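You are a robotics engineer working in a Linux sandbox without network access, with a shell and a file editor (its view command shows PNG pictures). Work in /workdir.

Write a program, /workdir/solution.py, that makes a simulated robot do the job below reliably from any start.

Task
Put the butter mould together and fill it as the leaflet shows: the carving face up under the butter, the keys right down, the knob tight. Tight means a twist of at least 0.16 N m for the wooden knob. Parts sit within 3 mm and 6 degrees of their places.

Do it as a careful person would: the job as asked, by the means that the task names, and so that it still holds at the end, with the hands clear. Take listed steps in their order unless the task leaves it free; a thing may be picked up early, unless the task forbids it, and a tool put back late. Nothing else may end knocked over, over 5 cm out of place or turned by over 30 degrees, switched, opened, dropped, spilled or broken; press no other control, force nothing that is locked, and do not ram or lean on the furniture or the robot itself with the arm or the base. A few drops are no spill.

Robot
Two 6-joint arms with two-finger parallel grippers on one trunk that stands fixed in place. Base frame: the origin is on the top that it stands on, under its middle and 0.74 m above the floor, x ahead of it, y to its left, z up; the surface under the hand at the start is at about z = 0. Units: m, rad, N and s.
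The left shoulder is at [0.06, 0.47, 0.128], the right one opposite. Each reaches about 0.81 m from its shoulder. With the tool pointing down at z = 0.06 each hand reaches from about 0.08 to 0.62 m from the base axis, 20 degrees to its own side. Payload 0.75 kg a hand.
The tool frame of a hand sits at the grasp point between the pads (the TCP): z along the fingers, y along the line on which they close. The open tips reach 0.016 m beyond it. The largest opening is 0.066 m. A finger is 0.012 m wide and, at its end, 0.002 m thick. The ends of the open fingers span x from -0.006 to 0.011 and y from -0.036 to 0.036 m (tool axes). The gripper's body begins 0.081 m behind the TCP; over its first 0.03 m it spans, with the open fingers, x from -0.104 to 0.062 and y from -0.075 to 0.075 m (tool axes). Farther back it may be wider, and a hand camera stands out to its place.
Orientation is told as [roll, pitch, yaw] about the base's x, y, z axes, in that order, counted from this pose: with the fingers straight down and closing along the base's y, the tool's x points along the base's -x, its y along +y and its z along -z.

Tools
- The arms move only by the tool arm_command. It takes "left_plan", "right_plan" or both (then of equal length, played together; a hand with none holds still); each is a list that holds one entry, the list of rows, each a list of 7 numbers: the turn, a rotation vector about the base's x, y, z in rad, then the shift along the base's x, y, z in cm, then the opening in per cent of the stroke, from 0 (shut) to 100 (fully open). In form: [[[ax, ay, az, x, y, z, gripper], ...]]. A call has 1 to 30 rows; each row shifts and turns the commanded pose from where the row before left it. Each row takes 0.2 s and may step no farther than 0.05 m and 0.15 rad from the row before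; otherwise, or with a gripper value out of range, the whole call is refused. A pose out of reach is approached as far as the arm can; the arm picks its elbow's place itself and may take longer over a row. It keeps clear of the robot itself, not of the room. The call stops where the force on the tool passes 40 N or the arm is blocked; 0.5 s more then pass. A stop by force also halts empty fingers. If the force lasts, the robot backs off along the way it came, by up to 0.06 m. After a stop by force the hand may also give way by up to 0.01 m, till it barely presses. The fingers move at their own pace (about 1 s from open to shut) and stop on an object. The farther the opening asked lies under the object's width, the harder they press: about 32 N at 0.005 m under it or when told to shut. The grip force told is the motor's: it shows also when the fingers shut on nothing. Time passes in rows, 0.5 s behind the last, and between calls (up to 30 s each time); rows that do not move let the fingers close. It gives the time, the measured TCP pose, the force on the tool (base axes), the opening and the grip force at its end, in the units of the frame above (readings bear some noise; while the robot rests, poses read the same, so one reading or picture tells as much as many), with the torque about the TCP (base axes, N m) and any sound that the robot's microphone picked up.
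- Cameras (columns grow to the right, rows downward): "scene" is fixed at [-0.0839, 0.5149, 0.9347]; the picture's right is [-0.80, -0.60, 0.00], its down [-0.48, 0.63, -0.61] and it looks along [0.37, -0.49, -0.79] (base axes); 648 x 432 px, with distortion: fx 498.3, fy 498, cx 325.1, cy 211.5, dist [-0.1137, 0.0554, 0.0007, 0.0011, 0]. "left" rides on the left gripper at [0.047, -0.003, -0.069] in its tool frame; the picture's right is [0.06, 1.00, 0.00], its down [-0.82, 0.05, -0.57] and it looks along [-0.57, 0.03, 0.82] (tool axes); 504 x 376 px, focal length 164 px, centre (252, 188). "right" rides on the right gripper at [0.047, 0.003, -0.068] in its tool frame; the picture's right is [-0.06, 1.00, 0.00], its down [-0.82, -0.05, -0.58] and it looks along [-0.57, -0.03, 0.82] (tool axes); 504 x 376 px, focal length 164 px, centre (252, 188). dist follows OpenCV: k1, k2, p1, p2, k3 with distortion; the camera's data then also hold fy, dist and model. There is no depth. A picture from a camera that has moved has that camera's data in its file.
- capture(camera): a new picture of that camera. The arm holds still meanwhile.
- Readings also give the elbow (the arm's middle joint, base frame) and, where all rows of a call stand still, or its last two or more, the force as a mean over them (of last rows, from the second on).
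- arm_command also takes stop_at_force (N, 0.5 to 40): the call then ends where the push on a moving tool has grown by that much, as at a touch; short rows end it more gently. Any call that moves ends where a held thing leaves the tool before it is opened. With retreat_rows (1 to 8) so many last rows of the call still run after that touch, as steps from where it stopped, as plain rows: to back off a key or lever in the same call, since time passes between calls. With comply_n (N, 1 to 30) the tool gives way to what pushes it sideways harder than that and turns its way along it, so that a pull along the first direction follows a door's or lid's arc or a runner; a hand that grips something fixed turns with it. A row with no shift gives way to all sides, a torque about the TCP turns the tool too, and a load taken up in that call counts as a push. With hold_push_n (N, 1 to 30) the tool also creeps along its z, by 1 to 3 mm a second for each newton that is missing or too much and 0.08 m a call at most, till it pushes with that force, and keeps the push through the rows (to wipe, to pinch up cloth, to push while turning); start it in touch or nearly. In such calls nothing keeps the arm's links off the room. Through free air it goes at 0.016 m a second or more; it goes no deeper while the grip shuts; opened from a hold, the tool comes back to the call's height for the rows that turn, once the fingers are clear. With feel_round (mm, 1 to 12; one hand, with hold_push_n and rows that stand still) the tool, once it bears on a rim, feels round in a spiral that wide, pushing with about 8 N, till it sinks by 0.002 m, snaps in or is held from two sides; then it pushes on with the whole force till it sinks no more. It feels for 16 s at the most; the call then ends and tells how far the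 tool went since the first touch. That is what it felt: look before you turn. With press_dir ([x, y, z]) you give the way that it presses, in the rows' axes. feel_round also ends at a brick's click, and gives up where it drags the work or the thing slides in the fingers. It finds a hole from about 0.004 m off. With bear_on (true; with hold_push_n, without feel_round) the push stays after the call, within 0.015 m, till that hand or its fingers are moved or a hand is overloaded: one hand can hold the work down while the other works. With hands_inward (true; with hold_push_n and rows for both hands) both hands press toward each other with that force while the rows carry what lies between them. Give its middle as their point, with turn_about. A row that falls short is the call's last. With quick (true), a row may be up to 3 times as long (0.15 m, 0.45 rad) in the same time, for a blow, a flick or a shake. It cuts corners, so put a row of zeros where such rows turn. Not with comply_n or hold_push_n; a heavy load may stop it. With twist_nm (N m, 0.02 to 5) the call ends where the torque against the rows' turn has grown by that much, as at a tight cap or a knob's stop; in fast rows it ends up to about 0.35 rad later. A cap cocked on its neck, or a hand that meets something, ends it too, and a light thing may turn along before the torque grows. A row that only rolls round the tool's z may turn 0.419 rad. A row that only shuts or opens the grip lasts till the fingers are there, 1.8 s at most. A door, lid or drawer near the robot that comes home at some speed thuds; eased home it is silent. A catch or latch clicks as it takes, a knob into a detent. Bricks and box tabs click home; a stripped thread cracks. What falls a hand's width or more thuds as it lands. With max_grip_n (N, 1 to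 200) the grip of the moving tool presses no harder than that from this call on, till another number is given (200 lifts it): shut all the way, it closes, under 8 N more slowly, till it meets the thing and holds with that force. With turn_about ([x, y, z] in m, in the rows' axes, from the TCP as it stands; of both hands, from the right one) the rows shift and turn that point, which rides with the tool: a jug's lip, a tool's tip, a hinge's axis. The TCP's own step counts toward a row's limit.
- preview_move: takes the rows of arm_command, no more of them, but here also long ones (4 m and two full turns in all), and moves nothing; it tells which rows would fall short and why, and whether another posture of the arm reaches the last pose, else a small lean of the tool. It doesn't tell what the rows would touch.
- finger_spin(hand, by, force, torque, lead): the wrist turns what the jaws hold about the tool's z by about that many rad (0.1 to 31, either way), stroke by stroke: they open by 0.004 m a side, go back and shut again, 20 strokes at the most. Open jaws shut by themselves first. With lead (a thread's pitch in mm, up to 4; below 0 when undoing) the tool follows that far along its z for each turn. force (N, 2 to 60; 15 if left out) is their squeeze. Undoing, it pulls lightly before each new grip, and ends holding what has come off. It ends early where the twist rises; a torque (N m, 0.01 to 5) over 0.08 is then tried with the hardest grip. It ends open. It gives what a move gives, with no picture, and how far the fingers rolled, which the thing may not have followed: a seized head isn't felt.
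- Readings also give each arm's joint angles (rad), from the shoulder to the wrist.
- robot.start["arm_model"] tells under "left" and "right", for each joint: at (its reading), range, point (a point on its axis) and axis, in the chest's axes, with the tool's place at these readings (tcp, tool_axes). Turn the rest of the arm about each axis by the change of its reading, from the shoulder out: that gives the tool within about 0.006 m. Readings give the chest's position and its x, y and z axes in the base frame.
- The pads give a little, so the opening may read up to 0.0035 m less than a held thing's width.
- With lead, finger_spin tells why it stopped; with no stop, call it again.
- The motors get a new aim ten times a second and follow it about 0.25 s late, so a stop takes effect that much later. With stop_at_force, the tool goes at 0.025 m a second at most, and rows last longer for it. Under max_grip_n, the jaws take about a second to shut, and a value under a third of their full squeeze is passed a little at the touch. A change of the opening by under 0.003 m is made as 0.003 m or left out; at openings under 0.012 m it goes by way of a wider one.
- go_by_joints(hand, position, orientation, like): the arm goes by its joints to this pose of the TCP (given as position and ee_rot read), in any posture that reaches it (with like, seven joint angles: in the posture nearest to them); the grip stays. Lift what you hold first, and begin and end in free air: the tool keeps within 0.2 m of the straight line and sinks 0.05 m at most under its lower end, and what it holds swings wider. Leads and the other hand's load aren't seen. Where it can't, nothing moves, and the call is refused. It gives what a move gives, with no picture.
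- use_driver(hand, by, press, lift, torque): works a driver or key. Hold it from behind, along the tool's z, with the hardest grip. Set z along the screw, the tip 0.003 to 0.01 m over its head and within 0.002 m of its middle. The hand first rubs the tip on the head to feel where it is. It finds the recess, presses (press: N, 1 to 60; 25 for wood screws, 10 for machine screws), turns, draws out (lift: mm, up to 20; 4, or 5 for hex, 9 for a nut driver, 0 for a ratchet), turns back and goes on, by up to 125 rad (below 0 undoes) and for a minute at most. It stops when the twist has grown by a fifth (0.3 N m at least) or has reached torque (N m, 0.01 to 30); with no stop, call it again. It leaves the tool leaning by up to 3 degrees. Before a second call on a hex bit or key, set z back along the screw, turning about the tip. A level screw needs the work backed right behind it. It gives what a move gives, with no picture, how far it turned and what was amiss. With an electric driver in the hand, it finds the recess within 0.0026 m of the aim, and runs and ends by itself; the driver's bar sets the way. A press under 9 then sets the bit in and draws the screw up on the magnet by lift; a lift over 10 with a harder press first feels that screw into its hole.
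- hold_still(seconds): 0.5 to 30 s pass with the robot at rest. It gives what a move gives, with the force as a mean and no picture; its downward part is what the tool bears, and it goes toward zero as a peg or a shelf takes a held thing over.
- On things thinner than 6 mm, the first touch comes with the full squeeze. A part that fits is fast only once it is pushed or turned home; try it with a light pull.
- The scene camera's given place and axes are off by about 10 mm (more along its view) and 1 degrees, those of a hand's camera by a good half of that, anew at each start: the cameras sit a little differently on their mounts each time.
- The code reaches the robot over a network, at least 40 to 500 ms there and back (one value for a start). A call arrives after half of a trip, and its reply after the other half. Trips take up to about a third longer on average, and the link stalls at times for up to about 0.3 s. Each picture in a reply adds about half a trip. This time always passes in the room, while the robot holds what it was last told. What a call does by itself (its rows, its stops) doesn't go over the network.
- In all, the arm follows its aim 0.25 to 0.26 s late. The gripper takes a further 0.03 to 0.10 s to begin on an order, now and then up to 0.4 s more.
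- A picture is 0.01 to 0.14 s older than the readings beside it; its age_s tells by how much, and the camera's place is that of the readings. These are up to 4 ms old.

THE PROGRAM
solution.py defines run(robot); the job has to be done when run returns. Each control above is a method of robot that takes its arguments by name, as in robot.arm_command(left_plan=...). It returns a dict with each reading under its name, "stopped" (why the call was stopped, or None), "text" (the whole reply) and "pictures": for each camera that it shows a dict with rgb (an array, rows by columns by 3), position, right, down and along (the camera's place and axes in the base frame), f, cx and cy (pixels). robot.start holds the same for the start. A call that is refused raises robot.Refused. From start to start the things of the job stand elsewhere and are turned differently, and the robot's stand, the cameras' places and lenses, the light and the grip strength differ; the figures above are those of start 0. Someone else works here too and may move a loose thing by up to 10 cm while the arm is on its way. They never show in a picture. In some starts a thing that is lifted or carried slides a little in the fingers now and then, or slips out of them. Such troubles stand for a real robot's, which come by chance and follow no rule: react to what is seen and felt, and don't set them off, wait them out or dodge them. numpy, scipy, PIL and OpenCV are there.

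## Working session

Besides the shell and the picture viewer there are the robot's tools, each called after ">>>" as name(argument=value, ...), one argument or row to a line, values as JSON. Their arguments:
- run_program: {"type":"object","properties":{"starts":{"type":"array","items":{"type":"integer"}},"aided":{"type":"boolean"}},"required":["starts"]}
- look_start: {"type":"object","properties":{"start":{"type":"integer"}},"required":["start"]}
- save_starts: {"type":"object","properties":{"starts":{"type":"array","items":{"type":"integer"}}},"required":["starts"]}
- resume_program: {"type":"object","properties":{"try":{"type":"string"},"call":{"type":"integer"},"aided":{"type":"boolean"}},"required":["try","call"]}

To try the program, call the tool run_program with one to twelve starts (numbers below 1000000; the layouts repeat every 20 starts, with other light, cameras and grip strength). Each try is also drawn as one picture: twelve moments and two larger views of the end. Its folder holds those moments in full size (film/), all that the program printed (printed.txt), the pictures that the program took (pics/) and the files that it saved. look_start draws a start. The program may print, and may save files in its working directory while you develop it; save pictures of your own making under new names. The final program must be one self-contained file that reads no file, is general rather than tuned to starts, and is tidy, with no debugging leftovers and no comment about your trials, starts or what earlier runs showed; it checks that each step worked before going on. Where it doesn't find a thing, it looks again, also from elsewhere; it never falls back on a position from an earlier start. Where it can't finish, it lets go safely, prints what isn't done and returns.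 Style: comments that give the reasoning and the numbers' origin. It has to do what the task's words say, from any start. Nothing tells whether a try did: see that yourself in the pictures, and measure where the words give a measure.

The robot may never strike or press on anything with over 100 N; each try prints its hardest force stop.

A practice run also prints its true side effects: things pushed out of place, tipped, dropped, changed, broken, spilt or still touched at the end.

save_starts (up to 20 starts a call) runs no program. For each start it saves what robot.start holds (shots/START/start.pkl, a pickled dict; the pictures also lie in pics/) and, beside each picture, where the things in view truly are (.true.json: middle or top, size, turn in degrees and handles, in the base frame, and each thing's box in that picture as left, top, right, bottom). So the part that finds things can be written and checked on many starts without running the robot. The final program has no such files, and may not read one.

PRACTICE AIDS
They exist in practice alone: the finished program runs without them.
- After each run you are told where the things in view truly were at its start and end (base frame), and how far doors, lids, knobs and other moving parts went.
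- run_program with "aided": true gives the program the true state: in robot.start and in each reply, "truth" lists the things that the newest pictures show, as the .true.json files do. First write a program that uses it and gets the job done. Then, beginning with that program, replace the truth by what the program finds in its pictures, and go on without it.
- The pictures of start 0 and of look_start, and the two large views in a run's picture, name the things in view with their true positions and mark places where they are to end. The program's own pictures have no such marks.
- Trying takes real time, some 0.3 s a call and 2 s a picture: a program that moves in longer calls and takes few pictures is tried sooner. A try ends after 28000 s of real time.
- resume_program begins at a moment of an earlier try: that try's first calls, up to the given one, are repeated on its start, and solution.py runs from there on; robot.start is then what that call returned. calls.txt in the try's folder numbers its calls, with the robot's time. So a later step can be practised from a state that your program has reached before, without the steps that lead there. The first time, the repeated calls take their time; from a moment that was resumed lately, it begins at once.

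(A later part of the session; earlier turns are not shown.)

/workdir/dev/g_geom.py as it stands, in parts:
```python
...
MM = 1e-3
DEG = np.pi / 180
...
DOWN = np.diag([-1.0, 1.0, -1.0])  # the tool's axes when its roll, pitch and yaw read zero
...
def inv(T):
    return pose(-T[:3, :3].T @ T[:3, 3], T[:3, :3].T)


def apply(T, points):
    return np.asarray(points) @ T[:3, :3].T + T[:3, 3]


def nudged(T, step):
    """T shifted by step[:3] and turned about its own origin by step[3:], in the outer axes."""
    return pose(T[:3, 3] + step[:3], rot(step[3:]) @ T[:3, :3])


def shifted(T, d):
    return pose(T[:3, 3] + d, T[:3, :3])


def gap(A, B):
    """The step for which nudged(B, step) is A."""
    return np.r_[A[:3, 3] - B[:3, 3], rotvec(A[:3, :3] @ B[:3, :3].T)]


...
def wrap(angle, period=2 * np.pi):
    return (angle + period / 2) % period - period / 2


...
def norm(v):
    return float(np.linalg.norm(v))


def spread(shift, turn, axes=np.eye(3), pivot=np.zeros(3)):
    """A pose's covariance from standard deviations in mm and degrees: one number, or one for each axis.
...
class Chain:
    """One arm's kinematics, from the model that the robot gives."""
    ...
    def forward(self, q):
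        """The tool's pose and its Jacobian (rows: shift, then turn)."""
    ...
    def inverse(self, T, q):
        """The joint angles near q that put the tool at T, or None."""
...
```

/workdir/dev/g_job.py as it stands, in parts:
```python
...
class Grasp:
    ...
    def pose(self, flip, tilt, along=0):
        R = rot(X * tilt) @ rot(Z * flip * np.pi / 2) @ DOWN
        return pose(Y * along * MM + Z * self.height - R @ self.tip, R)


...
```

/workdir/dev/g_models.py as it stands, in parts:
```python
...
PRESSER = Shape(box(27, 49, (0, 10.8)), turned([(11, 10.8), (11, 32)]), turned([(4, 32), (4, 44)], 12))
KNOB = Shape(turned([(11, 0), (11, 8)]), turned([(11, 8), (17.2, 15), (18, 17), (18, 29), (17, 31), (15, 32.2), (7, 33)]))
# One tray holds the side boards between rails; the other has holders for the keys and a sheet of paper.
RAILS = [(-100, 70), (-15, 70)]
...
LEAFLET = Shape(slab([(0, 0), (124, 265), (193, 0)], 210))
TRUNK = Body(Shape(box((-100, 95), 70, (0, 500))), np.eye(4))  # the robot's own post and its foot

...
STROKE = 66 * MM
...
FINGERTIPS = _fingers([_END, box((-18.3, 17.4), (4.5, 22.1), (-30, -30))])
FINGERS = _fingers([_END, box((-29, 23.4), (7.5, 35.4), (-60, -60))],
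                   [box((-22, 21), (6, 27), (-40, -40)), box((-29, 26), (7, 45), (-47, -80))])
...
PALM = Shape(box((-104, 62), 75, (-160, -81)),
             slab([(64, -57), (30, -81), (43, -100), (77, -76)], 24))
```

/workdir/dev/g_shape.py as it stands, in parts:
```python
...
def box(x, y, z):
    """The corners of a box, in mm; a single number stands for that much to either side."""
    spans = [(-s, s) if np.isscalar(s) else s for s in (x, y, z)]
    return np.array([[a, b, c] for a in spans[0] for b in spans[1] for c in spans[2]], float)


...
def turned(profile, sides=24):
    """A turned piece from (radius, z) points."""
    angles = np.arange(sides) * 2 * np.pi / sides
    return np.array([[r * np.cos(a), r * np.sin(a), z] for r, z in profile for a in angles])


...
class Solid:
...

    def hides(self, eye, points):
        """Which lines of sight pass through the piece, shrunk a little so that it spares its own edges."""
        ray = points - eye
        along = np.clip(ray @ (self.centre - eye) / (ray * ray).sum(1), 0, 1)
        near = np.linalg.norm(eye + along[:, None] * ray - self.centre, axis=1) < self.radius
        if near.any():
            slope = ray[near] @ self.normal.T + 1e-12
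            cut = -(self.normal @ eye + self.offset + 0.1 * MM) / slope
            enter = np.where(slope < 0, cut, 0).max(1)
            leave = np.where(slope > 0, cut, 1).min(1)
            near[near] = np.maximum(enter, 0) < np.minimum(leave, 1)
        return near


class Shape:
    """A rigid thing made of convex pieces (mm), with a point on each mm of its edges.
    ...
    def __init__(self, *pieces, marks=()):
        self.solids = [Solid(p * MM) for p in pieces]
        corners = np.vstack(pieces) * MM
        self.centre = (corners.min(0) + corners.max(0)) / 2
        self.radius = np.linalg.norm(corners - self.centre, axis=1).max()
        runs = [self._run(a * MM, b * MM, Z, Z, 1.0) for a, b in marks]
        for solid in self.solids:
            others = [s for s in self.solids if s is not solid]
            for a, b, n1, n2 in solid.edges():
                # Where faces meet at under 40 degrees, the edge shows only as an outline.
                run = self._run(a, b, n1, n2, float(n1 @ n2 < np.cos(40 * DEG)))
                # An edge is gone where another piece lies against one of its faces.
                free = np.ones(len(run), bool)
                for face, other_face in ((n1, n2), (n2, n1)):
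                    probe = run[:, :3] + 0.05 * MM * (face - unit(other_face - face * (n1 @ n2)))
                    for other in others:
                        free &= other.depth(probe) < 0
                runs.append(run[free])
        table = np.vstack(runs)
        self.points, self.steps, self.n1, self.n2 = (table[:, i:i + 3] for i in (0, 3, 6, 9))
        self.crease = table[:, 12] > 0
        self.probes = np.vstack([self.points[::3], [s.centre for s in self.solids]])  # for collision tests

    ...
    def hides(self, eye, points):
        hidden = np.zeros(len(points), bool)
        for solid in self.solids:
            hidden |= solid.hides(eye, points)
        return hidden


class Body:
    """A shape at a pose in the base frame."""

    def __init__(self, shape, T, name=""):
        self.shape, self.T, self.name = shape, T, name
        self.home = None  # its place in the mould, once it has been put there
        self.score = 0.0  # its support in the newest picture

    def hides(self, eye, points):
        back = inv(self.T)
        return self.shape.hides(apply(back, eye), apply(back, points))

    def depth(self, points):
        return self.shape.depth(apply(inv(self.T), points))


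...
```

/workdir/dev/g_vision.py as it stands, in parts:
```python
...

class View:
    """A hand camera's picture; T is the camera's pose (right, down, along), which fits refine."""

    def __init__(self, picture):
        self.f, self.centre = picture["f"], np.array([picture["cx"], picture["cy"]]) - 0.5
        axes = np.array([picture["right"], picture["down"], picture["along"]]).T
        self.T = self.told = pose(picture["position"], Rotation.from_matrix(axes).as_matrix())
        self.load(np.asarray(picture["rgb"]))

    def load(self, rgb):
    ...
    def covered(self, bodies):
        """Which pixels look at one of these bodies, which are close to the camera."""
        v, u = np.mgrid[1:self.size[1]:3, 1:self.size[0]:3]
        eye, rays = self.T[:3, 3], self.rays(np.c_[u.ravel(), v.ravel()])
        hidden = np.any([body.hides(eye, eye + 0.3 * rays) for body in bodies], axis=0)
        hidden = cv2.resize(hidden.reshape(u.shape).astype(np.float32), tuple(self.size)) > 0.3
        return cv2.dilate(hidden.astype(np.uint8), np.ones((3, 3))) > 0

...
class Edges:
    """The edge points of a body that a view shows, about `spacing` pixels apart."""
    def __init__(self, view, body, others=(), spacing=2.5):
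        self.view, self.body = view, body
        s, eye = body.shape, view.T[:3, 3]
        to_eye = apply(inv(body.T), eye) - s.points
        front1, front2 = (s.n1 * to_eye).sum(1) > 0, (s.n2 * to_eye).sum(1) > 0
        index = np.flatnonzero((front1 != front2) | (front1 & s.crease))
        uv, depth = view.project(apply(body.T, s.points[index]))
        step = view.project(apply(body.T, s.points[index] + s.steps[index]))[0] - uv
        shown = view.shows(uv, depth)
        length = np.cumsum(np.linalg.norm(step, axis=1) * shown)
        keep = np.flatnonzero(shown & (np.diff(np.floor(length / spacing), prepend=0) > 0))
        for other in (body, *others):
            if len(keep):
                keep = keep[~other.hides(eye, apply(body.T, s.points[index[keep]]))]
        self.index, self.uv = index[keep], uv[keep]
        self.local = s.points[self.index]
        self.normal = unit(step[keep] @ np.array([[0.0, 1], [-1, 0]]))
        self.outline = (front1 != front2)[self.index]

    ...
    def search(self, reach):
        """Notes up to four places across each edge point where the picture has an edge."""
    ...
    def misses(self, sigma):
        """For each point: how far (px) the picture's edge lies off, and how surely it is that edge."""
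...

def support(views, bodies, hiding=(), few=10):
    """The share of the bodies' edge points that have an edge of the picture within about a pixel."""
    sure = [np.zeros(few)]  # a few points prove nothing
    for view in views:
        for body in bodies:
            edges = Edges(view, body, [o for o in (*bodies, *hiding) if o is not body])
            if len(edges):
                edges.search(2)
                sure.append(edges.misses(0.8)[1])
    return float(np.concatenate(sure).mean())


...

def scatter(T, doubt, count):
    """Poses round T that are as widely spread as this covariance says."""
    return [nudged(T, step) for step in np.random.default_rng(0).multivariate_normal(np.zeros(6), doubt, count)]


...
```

```bash
cd /workdir/dev && python3 - <<'EOF'
import re
s=open('g_shape.py').read()
s=s.replace('''        corners = np.vstack(pieces) * MM
        self.centre = (corners.min(0) + corners.max(0)) / 2
        self.radius = np.linalg.norm(corners - self.centre, axis=1).max()
''','''        self.corners = np.vstack(pieces) * MM
        self.centre = (self.corners.min(0) + self.corners.max(0)) / 2
        self.radius = np.linalg.norm(self.corners - self.centre, axis=1).max()
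''')
a=s.index('class Body:');b=s.index('    def hides(self, eye, points):\n        back')
s=s[:a]+'''class Placed:
    """Something with a pose T in the base frame. If it rides on a carrier, it moves with that."""
    carrier = None

    @property
    def T(self):
        return self.carrier.T @ self.local if self.carrier else self.local

    @T.setter
    def T(self, T):
        self.local = inv(self.carrier.T) @ T if self.carrier else T

    def ride(self, carrier):
        self.carrier, self.T = carrier, self.T


class Body(Placed):
    def __init__(self, shape, T, name=""):
        self.shape, self.T, self.name = shape, T, name
        self.seat = None  # its place in the plinth's frame, once it has been put there
        self.score = 0.0  # its support in the newest picture

    @property
    def corners(self):
        return apply(self.T, self.shape.corners)

'''+s[b:]
open('g_shape.py','w').write(s)

s=open('g_models.py').read()
s=s.replace("TRUNK = Body(Shape(box((-100, 95), 70, (0, 500))), np.eye(4))  # the robot's own post and its foot","TRUNK = Body(Shape(turned([(55, 0), (55, 500)], 12)), np.eye(4))  # the robot's own post and its foot")
s=s.replace('''KNOB = Shape(turned([(11, 0), (11, 8)]), turned([(11, 8), (17.2, 15), (18, 17), (18, 29), (17, 31), (15, 32.2), (7, 33)]))''','''KNOB = Shape(turned([(11, 0), (11, 8)]),
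             turned([(11, 8), (17.2, 15), (18, 17), (18, 29), (17, 31), (15, 32.2), (7, 33)]))''')
open('g_models.py','w').write(s)

s=open('g_vision.py').read()
s=s.replace('class View:','class View(Placed):')
s=s.replace('''        s, eye = body.shape, view.T[:3, 3]
        to_eye = apply(inv(body.T), eye) - s.points
''','''        s, T, eye = body.shape, body.T, view.T[:3, 3]
        to_eye = apply(inv(T), eye) - s.points
''').replace('apply(body.T, s.points[index]','apply(T, s.points[index]').replace('apply(body.T, s.points[index[keep]])','apply(T, s.points[index[keep]])')
a=s.index('def support(');b=s.index('def scatter(')
s=s[:a]+'''def matches(views, bodies, hiding=()):
    """For each edge point of the bodies: how surely the picture has an edge within about a pixel."""
    sure = [np.zeros(0)]
    for view in views:
        for body in bodies:
            edges = Edges(view, body, [o for o in (*bodies, *hiding) if o is not body])
            if len(edges):
                edges.search(2)
                sure.append(edges.misses(0.8)[1])
    return np.concatenate(sure)


def support(views, bodies, hiding=(), few=10):
    """The share of edge points that match. A few prove nothing, so as many misses are added."""
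    sure = matches(views, bodies, hiding)
    return float(sure.sum() / (len(sure) + few))


def fit(views, bodies, free, reach=6, hiding=(), guess=None):
    """Moves the free views and bodies till the bodies' edges lie on those of the pictures.

    free maps each to the covariance of its present pose. reach is how far off (px) the edges may
    lie. guess may map some to another pose to set out from. Returns the new covariances.
    """
    slot = {item: slice(6 * i, 6 * i + 6) for i, item in enumerate(free)}
    start = {item: copy.copy(item) for item in free}
    prior = block_diag(*map(np.linalg.inv, free.values()))
    for item, T in (guess or {}).items():
        item.T = T
    for reach in np.geomspace(max(reach, 2), 2, int(np.log2(max(reach, 2)) + 0.5)):
        seen = [Edges(v, b, [o for o in (*bodies, *hiding) if o is not b], max(2.5, reach / 2))
                for v in views for b in bodies if v in free or b in free or b.carrier in free]
        seen = [e for e in seen if len(e)]
        for e in seen:
            e.search(reach)
        for sigma in np.geomspace(reach / 2, max(0.5, reach / 5), 4).repeat(2):
            H = prior.copy()
            g = prior @ np.concatenate([gap(start[item].T, item.T) for item in free])
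            for e in seen:
                off, sure, slope, world = e.misses(sigma)
                J = np.zeros((len(e), len(prior)))
                for item, sign in ((e.body, 1), (e.body.carrier, 1), (e.view, -1)):
                    if item in slot:
                        J[:, slot[item]] = sign * np.c_[slope, np.cross(world - item.T[:3, 3], slope)]
                # Neighbouring points share their errors, so each counts as twice as noisy.
                weighted = J.T * (sure / (2 * sigma) ** 2)
                H += weighted @ J
                g += weighted @ off
            step = np.linalg.solve(H, g)
            for item in free:
                item.T = nudged(item.T, step[slot[item]])
    covariance = np.linalg.inv(H)
    return {item: covariance[slot[item], slot[item]] for item in free}


def best_fit(item, doubt, views, bodies, reach, hiding=(), guesses=(), judge=support):
    """Fits one view or body from its present pose and from each guess. Returns its score and covariance."""
    start, tries = item.T, []
    for T in (start, *guesses):
        item.T = start
        after = fit(views, bodies, {item: doubt}, reach, hiding, {item: T})[item]
        tries.append((judge(views, bodies, hiding), item.T, after))
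    score, item.T, after = max(tries, key=lambda t: t[0])
    return score, after


'''+s[b:]
open('g_vision.py','w').write(s)
EOF
cat > g_hand.py <<'EOF'


# ---------------------------------------------------------------- the arms

class Trouble(Exception):
    """A step has not worked."""


class Hand:
    """An arm with its gripper and camera. Its methods take true poses, not those that the robot tells.

    The told ones are off by several mm and degrees. Offsets of the six joints, of the arm's base and
    of the camera on its mount explain that to about 0.3 mm; they are learnt from every picture.
    """
    JOINT_DOUBT = np.diag(np.r_[np.array([2, 1, 1, 3, 2.5, 1.5]) * DEG, np.array([12, 12, 5]) * MM] ** 2)

    def __init__(self, robot, side):
        self.robot, self.side = robot, side
        self.sign = 1 if side == "left" else -1
        self.chain = Chain(robot.start, side)
        self.opening, self.load, self.parked = STROKE, None, False
        self._read(robot.start)
        self.aim = self.q
        # The camera's told pose in the tool's frame, and what each picture gave for it.
        self.lens = inv(self.chain.forward(self.q)[0]) @ View(robot.start["pictures"][side]).told
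        self.lenses = [self.lens]
        self.forget()

    def forget(self):
        self.errors = np.zeros(15)  # joints, base, mount
        self.doubt = block_diag(self.JOINT_DOUBT, spread(7, 0.8))
        self.leftover = np.zeros(6)  # what the newest picture showed beyond the errors

    # ------------------------------------------------------------ where the hand is

    def _read(self, reply):
        told = pose(reply[self.side + "_position"],
                    Rotation.from_euler("xyz", reply[self.side + "_ee_rot"]).as_matrix() @ DOWN)
        # The joints' own readings are rounded more coarsely than the pose.
        self.q = self._joints(told, np.array(reply[self.side + "_joint angles"])[Chain.USED])
        self.width = reply[self.side + "_grip_width"]
        self.twist = -float(told[:3, 2] @ reply[self.side + "_wrist_torque"])  # against a clockwise turn

    def _joints(self, told, near):
        q = self.chain.inverse(told, near)
        return near if q is None else q

    def tool(self, q):
        return shifted(self.chain.forward(q + self.errors[:6])[0], self.errors[6:9])

    @property
    def T(self):
        return nudged(self.tool(self.q), self.leftover)

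    @property
    def mount(self):
        """The camera's true pose in the tool's frame."""
        return nudged(self.lens, self.errors[9:])

    @property
    def grasp(self):
        """The tool's pose in its load's frame."""
        return inv(self.load.local)

    def solve(self, T, near=None):
        """The joint readings at which the tool is at T, or None if the arm cannot work there."""
        target = shifted(nudged(T, -self.leftover), -self.errors[6:9])
        if near is None:
            out = target[:3, 3] - 0.2 * target[:3, 2] - self.chain.point[1]
            heading = np.arctan2(out[1], out[0])
            near = np.array([heading * self.chain.axis[0, 2], 0.2, 1.3, 0, 1.5, 0])
            twist = (inv(self.chain.forward(near)[0]) @ target)[:2, 0]
            near[5] = np.arctan2(twist[1], twist[0]) * np.sign(self.chain.axis[5] @ self.chain.tool[:3, 2])
        q = self.chain.inverse(target, near + self.errors[:6])
        if q is None:
            return None
        q = wrap(q - self.errors[:6])
        inside = np.all((q > self.chain.range[:, 0] + 0.03) & (q < self.chain.range[:, 1] - 0.03))
        # With the elbow or the wrist almost straight, small steps need large turns of the joints.
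        return q if inside and q[2] > 0.1 and q[4] > 0.1 else None

    def reach(self, T, near=None):
        q = self.solve(T, near)
        if q is None:
            raise Trouble(f"the {self.side} arm cannot reach {T[:3, 3].round(2)}")
        return q

    # ------------------------------------------------------------ moving

    def _call(self, control, **arguments):
        try:
            return getattr(self.robot, control)(**arguments)
        except self.robot.Refused as refusal:
            raise Trouble(f"the robot refused a call: {refusal}") from refusal

    def _send(self, rows, **options):
        rows = [[*map(float, row), float(100 * self.opening / STROKE)] for row in rows]
        for i in range(0, len(rows), 30):
            reply = self._call("arm_command", **{self.side + "_plan": [rows[i:i + 30]]}, **options)
            self._read(reply)
            if reply["stopped"]:
                self.aim = self.q
                raise Trouble(f"the {self.side} arm was {reply['stopped']}")
        if self.load and self.width < 3 * MM:
            raise Trouble(f"the {self.load.name} has slipped out")

    def _lead(self, q, way):
        """How far the joints' aims must be ahead for them to get to q, moving that way (-1 to 1).

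        Weight makes them sag and friction holds them back, the shoulder the more the farther the arm
        reaches out. The numbers (mrad) come from driving each joint to and fro in eight postures.
        """
        reach = -self.chain.forward(q)[1][2, 1]
        sag = np.array([2, -48 * reach, -4.5, 0.5, -3, 2])
        play = np.array([2, 5 + 27 * reach, 6.5, 3, 5, 2])
        return (sag + play * way) * 1e-3

    def _follow(self, path, rest=3):
        """Leads the joints through path. The rows of rest let the soft arm catch up."""
        rows, last, behind = [], self.chain.forward(self.aim)[0], self.q
        for q in path:
            way = np.clip((q - behind) / 0.004, -1, 1)
            behind = q - 0.004 * way
            self.aim = q + self._lead(q, way)
            T = self.chain.forward(self.aim)[0]
            step = gap(T, last)
            parts = int(max(norm(step[:3]) / 0.048, norm(step[3:]) / 0.145)) + 1
            rows += [np.r_[step[3:], 100 * step[:3]] / parts] * parts
            last = T
        self.parked = False
        self._send(rows + [np.zeros(6)] * rest)

    def sync(self):
        """Gives the arm an aim outright, in free air: rows only add to its aim, which it never tells."""
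        aim = self.q + self._lead(self.q, 0)
        T = self.chain.forward(aim)[0]
        turn = Rotation.from_matrix(T[:3, :3] @ DOWN).as_euler("xyz")
        self._read(self._call("go_by_joints", hand=self.side, position=T[:3, 3].tolist(),
                              orientation=turn.tolist(), like=np.insert(aim, 2, 0).tolist()))
        self.aim = aim

    def _raised(self, q, height):
        """q with the shoulder lifted till gripper and load are that high; this never leaves the reach."""
        low = [*self.fingers(np.eye(4), self.opening, FINGERTIPS), Body(PALM, np.eye(4))]
        low += [Body(self.load.shape, self.load.local)] if self.load else []
        q, points = q.copy(), np.vstack([body.corners for body in low])
        for _ in range(3):
            q[1] += max(height - apply(self.tool(q), points)[:, 2].min(), 0) / self.chain.forward(q)[1][2, 1]
        return q

    def travel(self, T, height, sink=True):
        """Rises to height, swings over joint by joint and sinks to T; the way up from both must be clear."""
        goal = self.reach(T)
        stops = [self.q, self._raised(self.q, height), self._raised(goal, height), goal][:3 + sink]
        path = []
        for leg, (a, b) in enumerate(zip(stops, stops[1:])):
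            count = int(max(norm(gap(self.tool(a), self.tool(b))[:3]) / 0.025, np.abs(b - a).max() / 0.11)) + 2
            for share in (1 - np.cos(np.pi * np.arange(1, count + 1) / count)) / 2:
                if norm(b - a) > 1e-3:
                    q = a + share * (b - a)
                    path.append(self._raised(q, height) if leg == 1 else q)
        self._follow(path)

    def move(self, *poses, pace=0.008):
        """Goes straight from pose to pose, by about pace in each row; it ends within 1 to 2 mm."""
        path, here = [self.q], self.T
        for T in poses:
            step = gap(T, here)
            count = int(max(norm(step[:3]) / pace, norm(step[3:]) * 0.1 / pace)) + 1
            for i in range(count):
                path.append(self.reach(nudged(here, step * (i + 1) / count), path[-1]))
            here = T
        self._follow(path[1:], rest=2)

    def grip(self, opening, **options):
        self.opening = min(opening, STROKE)
        self._send([np.zeros(6)] * 2, **options)

    def take(self, body, force):
        self.grip(0, max_grip_n=force)
        body.ride(self)
        body.local[1, 3] = 0  # the fingers have centred it
        self.load = body

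    def hand_off(self, carrier=None):
        """Counts the load as resting on the carrier, or else on the table, and returns it."""
        body, self.load = self.load, None
        body.ride(carrier)
        return body

    # ------------------------------------------------------------ seeing

    @staticmethod
    def fingers(T, width, shapes=FINGERS):
        return [Body(shape, T @ pose(Y * s * width / 2)) for s, shape in zip((-1, 1), shapes)]

    def capture(self):
        view = View(self._call("capture", camera=self.side)["pictures"][self.side])
        self.lenses.append(inv(self.chain.forward(self.q)[0]) @ view.told)
        self.lens = nudged(self.lens, np.median([gap(T, self.lens) for T in self.lenses], axis=0))
        # The arm creeps on after a move, so the picture's own pose is the newer reading.
        view.q = self.q = self._joints(view.told @ inv(self.lens), self.q)
        view.T, view.width = self.T @ self.mount, self.width
        self.mask(view)
        return view

    def mask(self, view, load=False):
        """Marks where the fingers, and with load also what they hold, hide the room."""
        tool = view.T @ inv(self.mount)
        held = [Body(self.load.shape, tool @ self.load.local)] if load else []
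        view.blind = view.covered(self.fingers(tool, view.width) + held)
        view.blind[318:] = True  # the fingers' carriage

    def find_mount(self, views):
        """Finds how the camera sits, from where it sees the open fingers."""
        # The room changes from picture to picture, so the brightest of each pixel leaves only them dark.
        grey = np.sort([v.rgb.mean(2) for v in views], axis=0)[-2].clip(0, 110)
        view = copy.copy(views[0])
        view.load(np.dstack([grey] * 3))
        view.T, doubt = self.lens, self.doubt[9:, 9:]
        tips = self.fingers(np.eye(4), view.width, FINGERTIPS)
        doubt = best_fit(view, doubt, [view], tips, 24, guesses=scatter(view.T, doubt, 7))[1]
        self.errors[9:], self.doubt[9:, 9:] = gap(view.T, self.lens), doubt + spread(0.4, 0.15)

    def expect(self, view):
        """Puts the view where the errors say it is. Returns how it depends on them, and its covariance."""
        tool, J = self.chain.forward(view.q + self.errors[:6])
        view.T = shifted(tool, self.errors[6:9]) @ self.mount
        J[:3] += np.cross(J[3:].T, tool[:3, :3] @ self.mount[:3, 3]).T
        H = np.c_[J, np.eye(6, 3), np.kron(np.eye(2), tool[:3, :3])]
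        return H, H @ self.doubt @ H.T + spread(0.5, 0.15)

    def learn(self, view, doubt):
        """Corrects the errors by the view's fitted pose, which has this covariance (a Kalman step)."""
        seen, mount = view.T, self.mount
        H, expected = self.expect(view)
        gain = self.doubt @ H.T @ np.linalg.inv(expected)
        self.errors = self.errors + gain @ gap(seen, view.T)
        self.doubt = self.doubt - gain @ (expected - doubt) @ gain.T
        # The errors drift with posture and load, so old pictures must slowly lose their say.
        self.doubt[:9, :9] += self.JOINT_DOUBT * 0.015 ** 2
        if self.load:  # it stays where the camera has seen it
            self.load.local = self.mount @ inv(mount) @ self.load.local
        view.T = seen
        self.trust(view)

    def trust(self, view):
        """Takes the view's fitted pose as the truth for the moves that follow."""
        self.leftover = gap(view.T @ inv(self.mount), self.tool(view.q))
EOF
```

```text
(no output)
```

```bash
cd /workdir && for n in "end board" "carved block" "side board" "key" "butter" "presser" "knob"; do echo -n "$n: "; grep -h "^      $n " runs/029_start*/log.txt | sed "s/^ *$n //" | awk '{print $1}' | sort | head -14 | tr '\n' ' '; echo " n=$(grep -h "^      $n " runs/029_start*/log.txt | wc -l)"; done; echo view; grep -ho "look#[0-9]* [0-9.]*" runs/029_start*/log.txt | awk '{printf "%.1f\n", $2}' | sort | uniq -c; grep -n "carved block" runs/029_start7/log.txt | head
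```

```text
end board: 0.74 0.77 0.77 0.77 0.77 0.78 0.78 0.79 0.79 0.79 0.80 0.80 0.80 0.80  n=46
carved block: 0.10 0.14 0.77 0.78 0.78 0.79 0.79 0.80 0.80 0.80 0.80 0.81 0.81 0.81  n=20
side board: 0.77 0.78 0.79 0.79 0.81 0.81 0.81 0.81 0.81 0.81 0.81 0.81 0.82 0.82  n=40
key: 0.61 0.62 0.64 0.64 0.64 0.64 0.64 0.64 0.64 0.64 0.65 0.66 0.66 0.66  n=72
butter: 0.70 0.75 0.79 0.79 0.79 0.79 0.80 0.80 0.80 0.81 0.82 0.82 0.82 0.82  n=18
presser: 0.73 0.74 0.75 0.76 0.76 0.77 0.77 0.78 0.78 0.78 0.78 0.79 0.79 0.79  n=18
knob: 0.15 0.20 0.23 0.46 0.51 0.51 0.52 0.55 0.58 0.59 0.59 0.59 0.60 0.61  n=39
view
     11 0.3
     10 0.4
     28 0.5
    103 0.6
    556 0.7
    583 0.8
     19 0.9
36:[44 100s] carved block [115.56 389.84 -11.84] [-0.1  -1.42 -8.95] 0.8425934774041941
119:[86 198s] ===== 3 carved block
120:[86 198s] plan left carved block 3.98 0.0 z [ 0.   -0.26 -0.97] x [-0.   -0.97  0.26]
124:      carved block 0.14 at [115.14 390.28 -12.06] [-0.03 -1.44 -8.  ]
127:      carved block 0.10 at [114.62 390.37 -12.16] [-0.04 -1.45 -7.46]
```

```bash
cd /workdir && for r in runs/029_start*; do echo -n "$(basename $r): "; grep -h "^      knob " $r/log.txt | awk '{print $2}' | tr '\n' ' '; grep -h "\] knob " $r/log.txt | awk '{print "survey", $NF}' | cut -c1-12 | tr '\n' ' '; echo; done; grep -h "^      knob " runs/029_start11/log.txt runs/029_start10/log.txt | cut -c1-100; grep -o "look#[0-9]* 0\.[34][0-9]*" runs/029_start*/log.txt | tr '\n' ' '
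```

```text
029_start0: survey 0.857 
029_start10: 0.77 0.80 0.64 0.51 0.59 survey 0.831 
029_start11: 0.78 0.81 0.60 0.59 0.65 survey 0.830 
029_start15: 0.77 0.79 0.68 0.51 0.58 survey 0.845 
029_start2: survey 0.860 
029_start3: 0.76 0.79 0.61 0.62 0.59 survey 0.822 
029_start4: survey 0.832 
029_start5: 0.78 0.80 0.15 0.23 0.20 survey 0.842 
029_start6: 0.79 0.81 0.71 0.55 0.61 survey 0.827 
029_start7: 0.77 0.80 survey 0.878 
029_start8: 0.78 0.81 0.62 0.46 0.52 survey 0.832 
029_start9: 0.79 0.82 survey 0.877 
      knob 0.78 at [ 137.19 -276.01  -13.32] [ 0.01  0.62 -6.94]
      knob 0.81 at [ 137.45 -276.34  -13.5 ] [-0.    0.6  -6.99]
      knob 0.60 at [-136.29  -38.99  -23.21] [ 0.66 -0.26 89.85]
      knob 0.59 at [-136.4   -39.18  -23.42] [ 0.71 -0.29 89.85]
      knob 0.65 at [-136.54  -39.05  -23.28] [ 0.71 -0.3  89.82]
      knob 0.77 at [ 137.95 -275.78  -13.04] [ 0.01  0.19 -2.02]
      knob 0.80 at [ 138.08 -275.68  -13.16] [-0.    0.2  -2.03]
      knob 0.64 at [-135.29  -38.82  -20.9 ] [-0.2  -0.32 45.02]
      knob 0.51 at [-135.14  -39.11  -20.86] [-0.22 -0.29 44.9 ]
      knob 0.59 at [-135.2   -38.55  -21.06] [-0.23 -0.29 44.9 ]
runs/029_start5/log.txt:look#69 0.34 runs/029_start5/log.txt:look#70 0.31 runs/029_start5/log.txt:look#71 0.35 runs/029_start5/log.txt:look#72 0.32 runs/029_start5/log.txt:look#75 0.32 runs/029_start5/log.txt:look#76 0.34 runs/029_start5/log.txt:look#88 0.49 runs/029_start5/log.txt:look#89 0.49 runs/029_start5/log.txt:look#90 0.49 runs/029_start5/log.txt:look#126 0.47 runs/029_start5/log.txt:look#128 0.49 runs/029_start5/log.txt:look#134 0.40 runs/029_start5/log.txt:look#135 0.42 runs/029_start5/log.txt:look#136 0.42 runs/029_start5/log.txt:look#137 0.43 runs/029_start5/log.txt:look#138 0.42 runs/029_start5/log.txt:look#139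 0.46 runs/029_start5/log.txt:look#144 0.42 runs/029_start5/log.txt:look#145 0.39 runs/029_start5/log.txt:look#146 0.34 runs/029_start5/log.txt:look#147 0.38 runs/029_start5/log.txt:look#148 0.40 runs/029_start5/log.txt:look#149 0.38 runs/029_start5/log.txt:look#151 0.47 runs/029_start5/log.txt:look#152 0.48 runs/029_start5/log.txt:look#153 0.49 runs/029_start6/log.txt:look#46 0.46 
```

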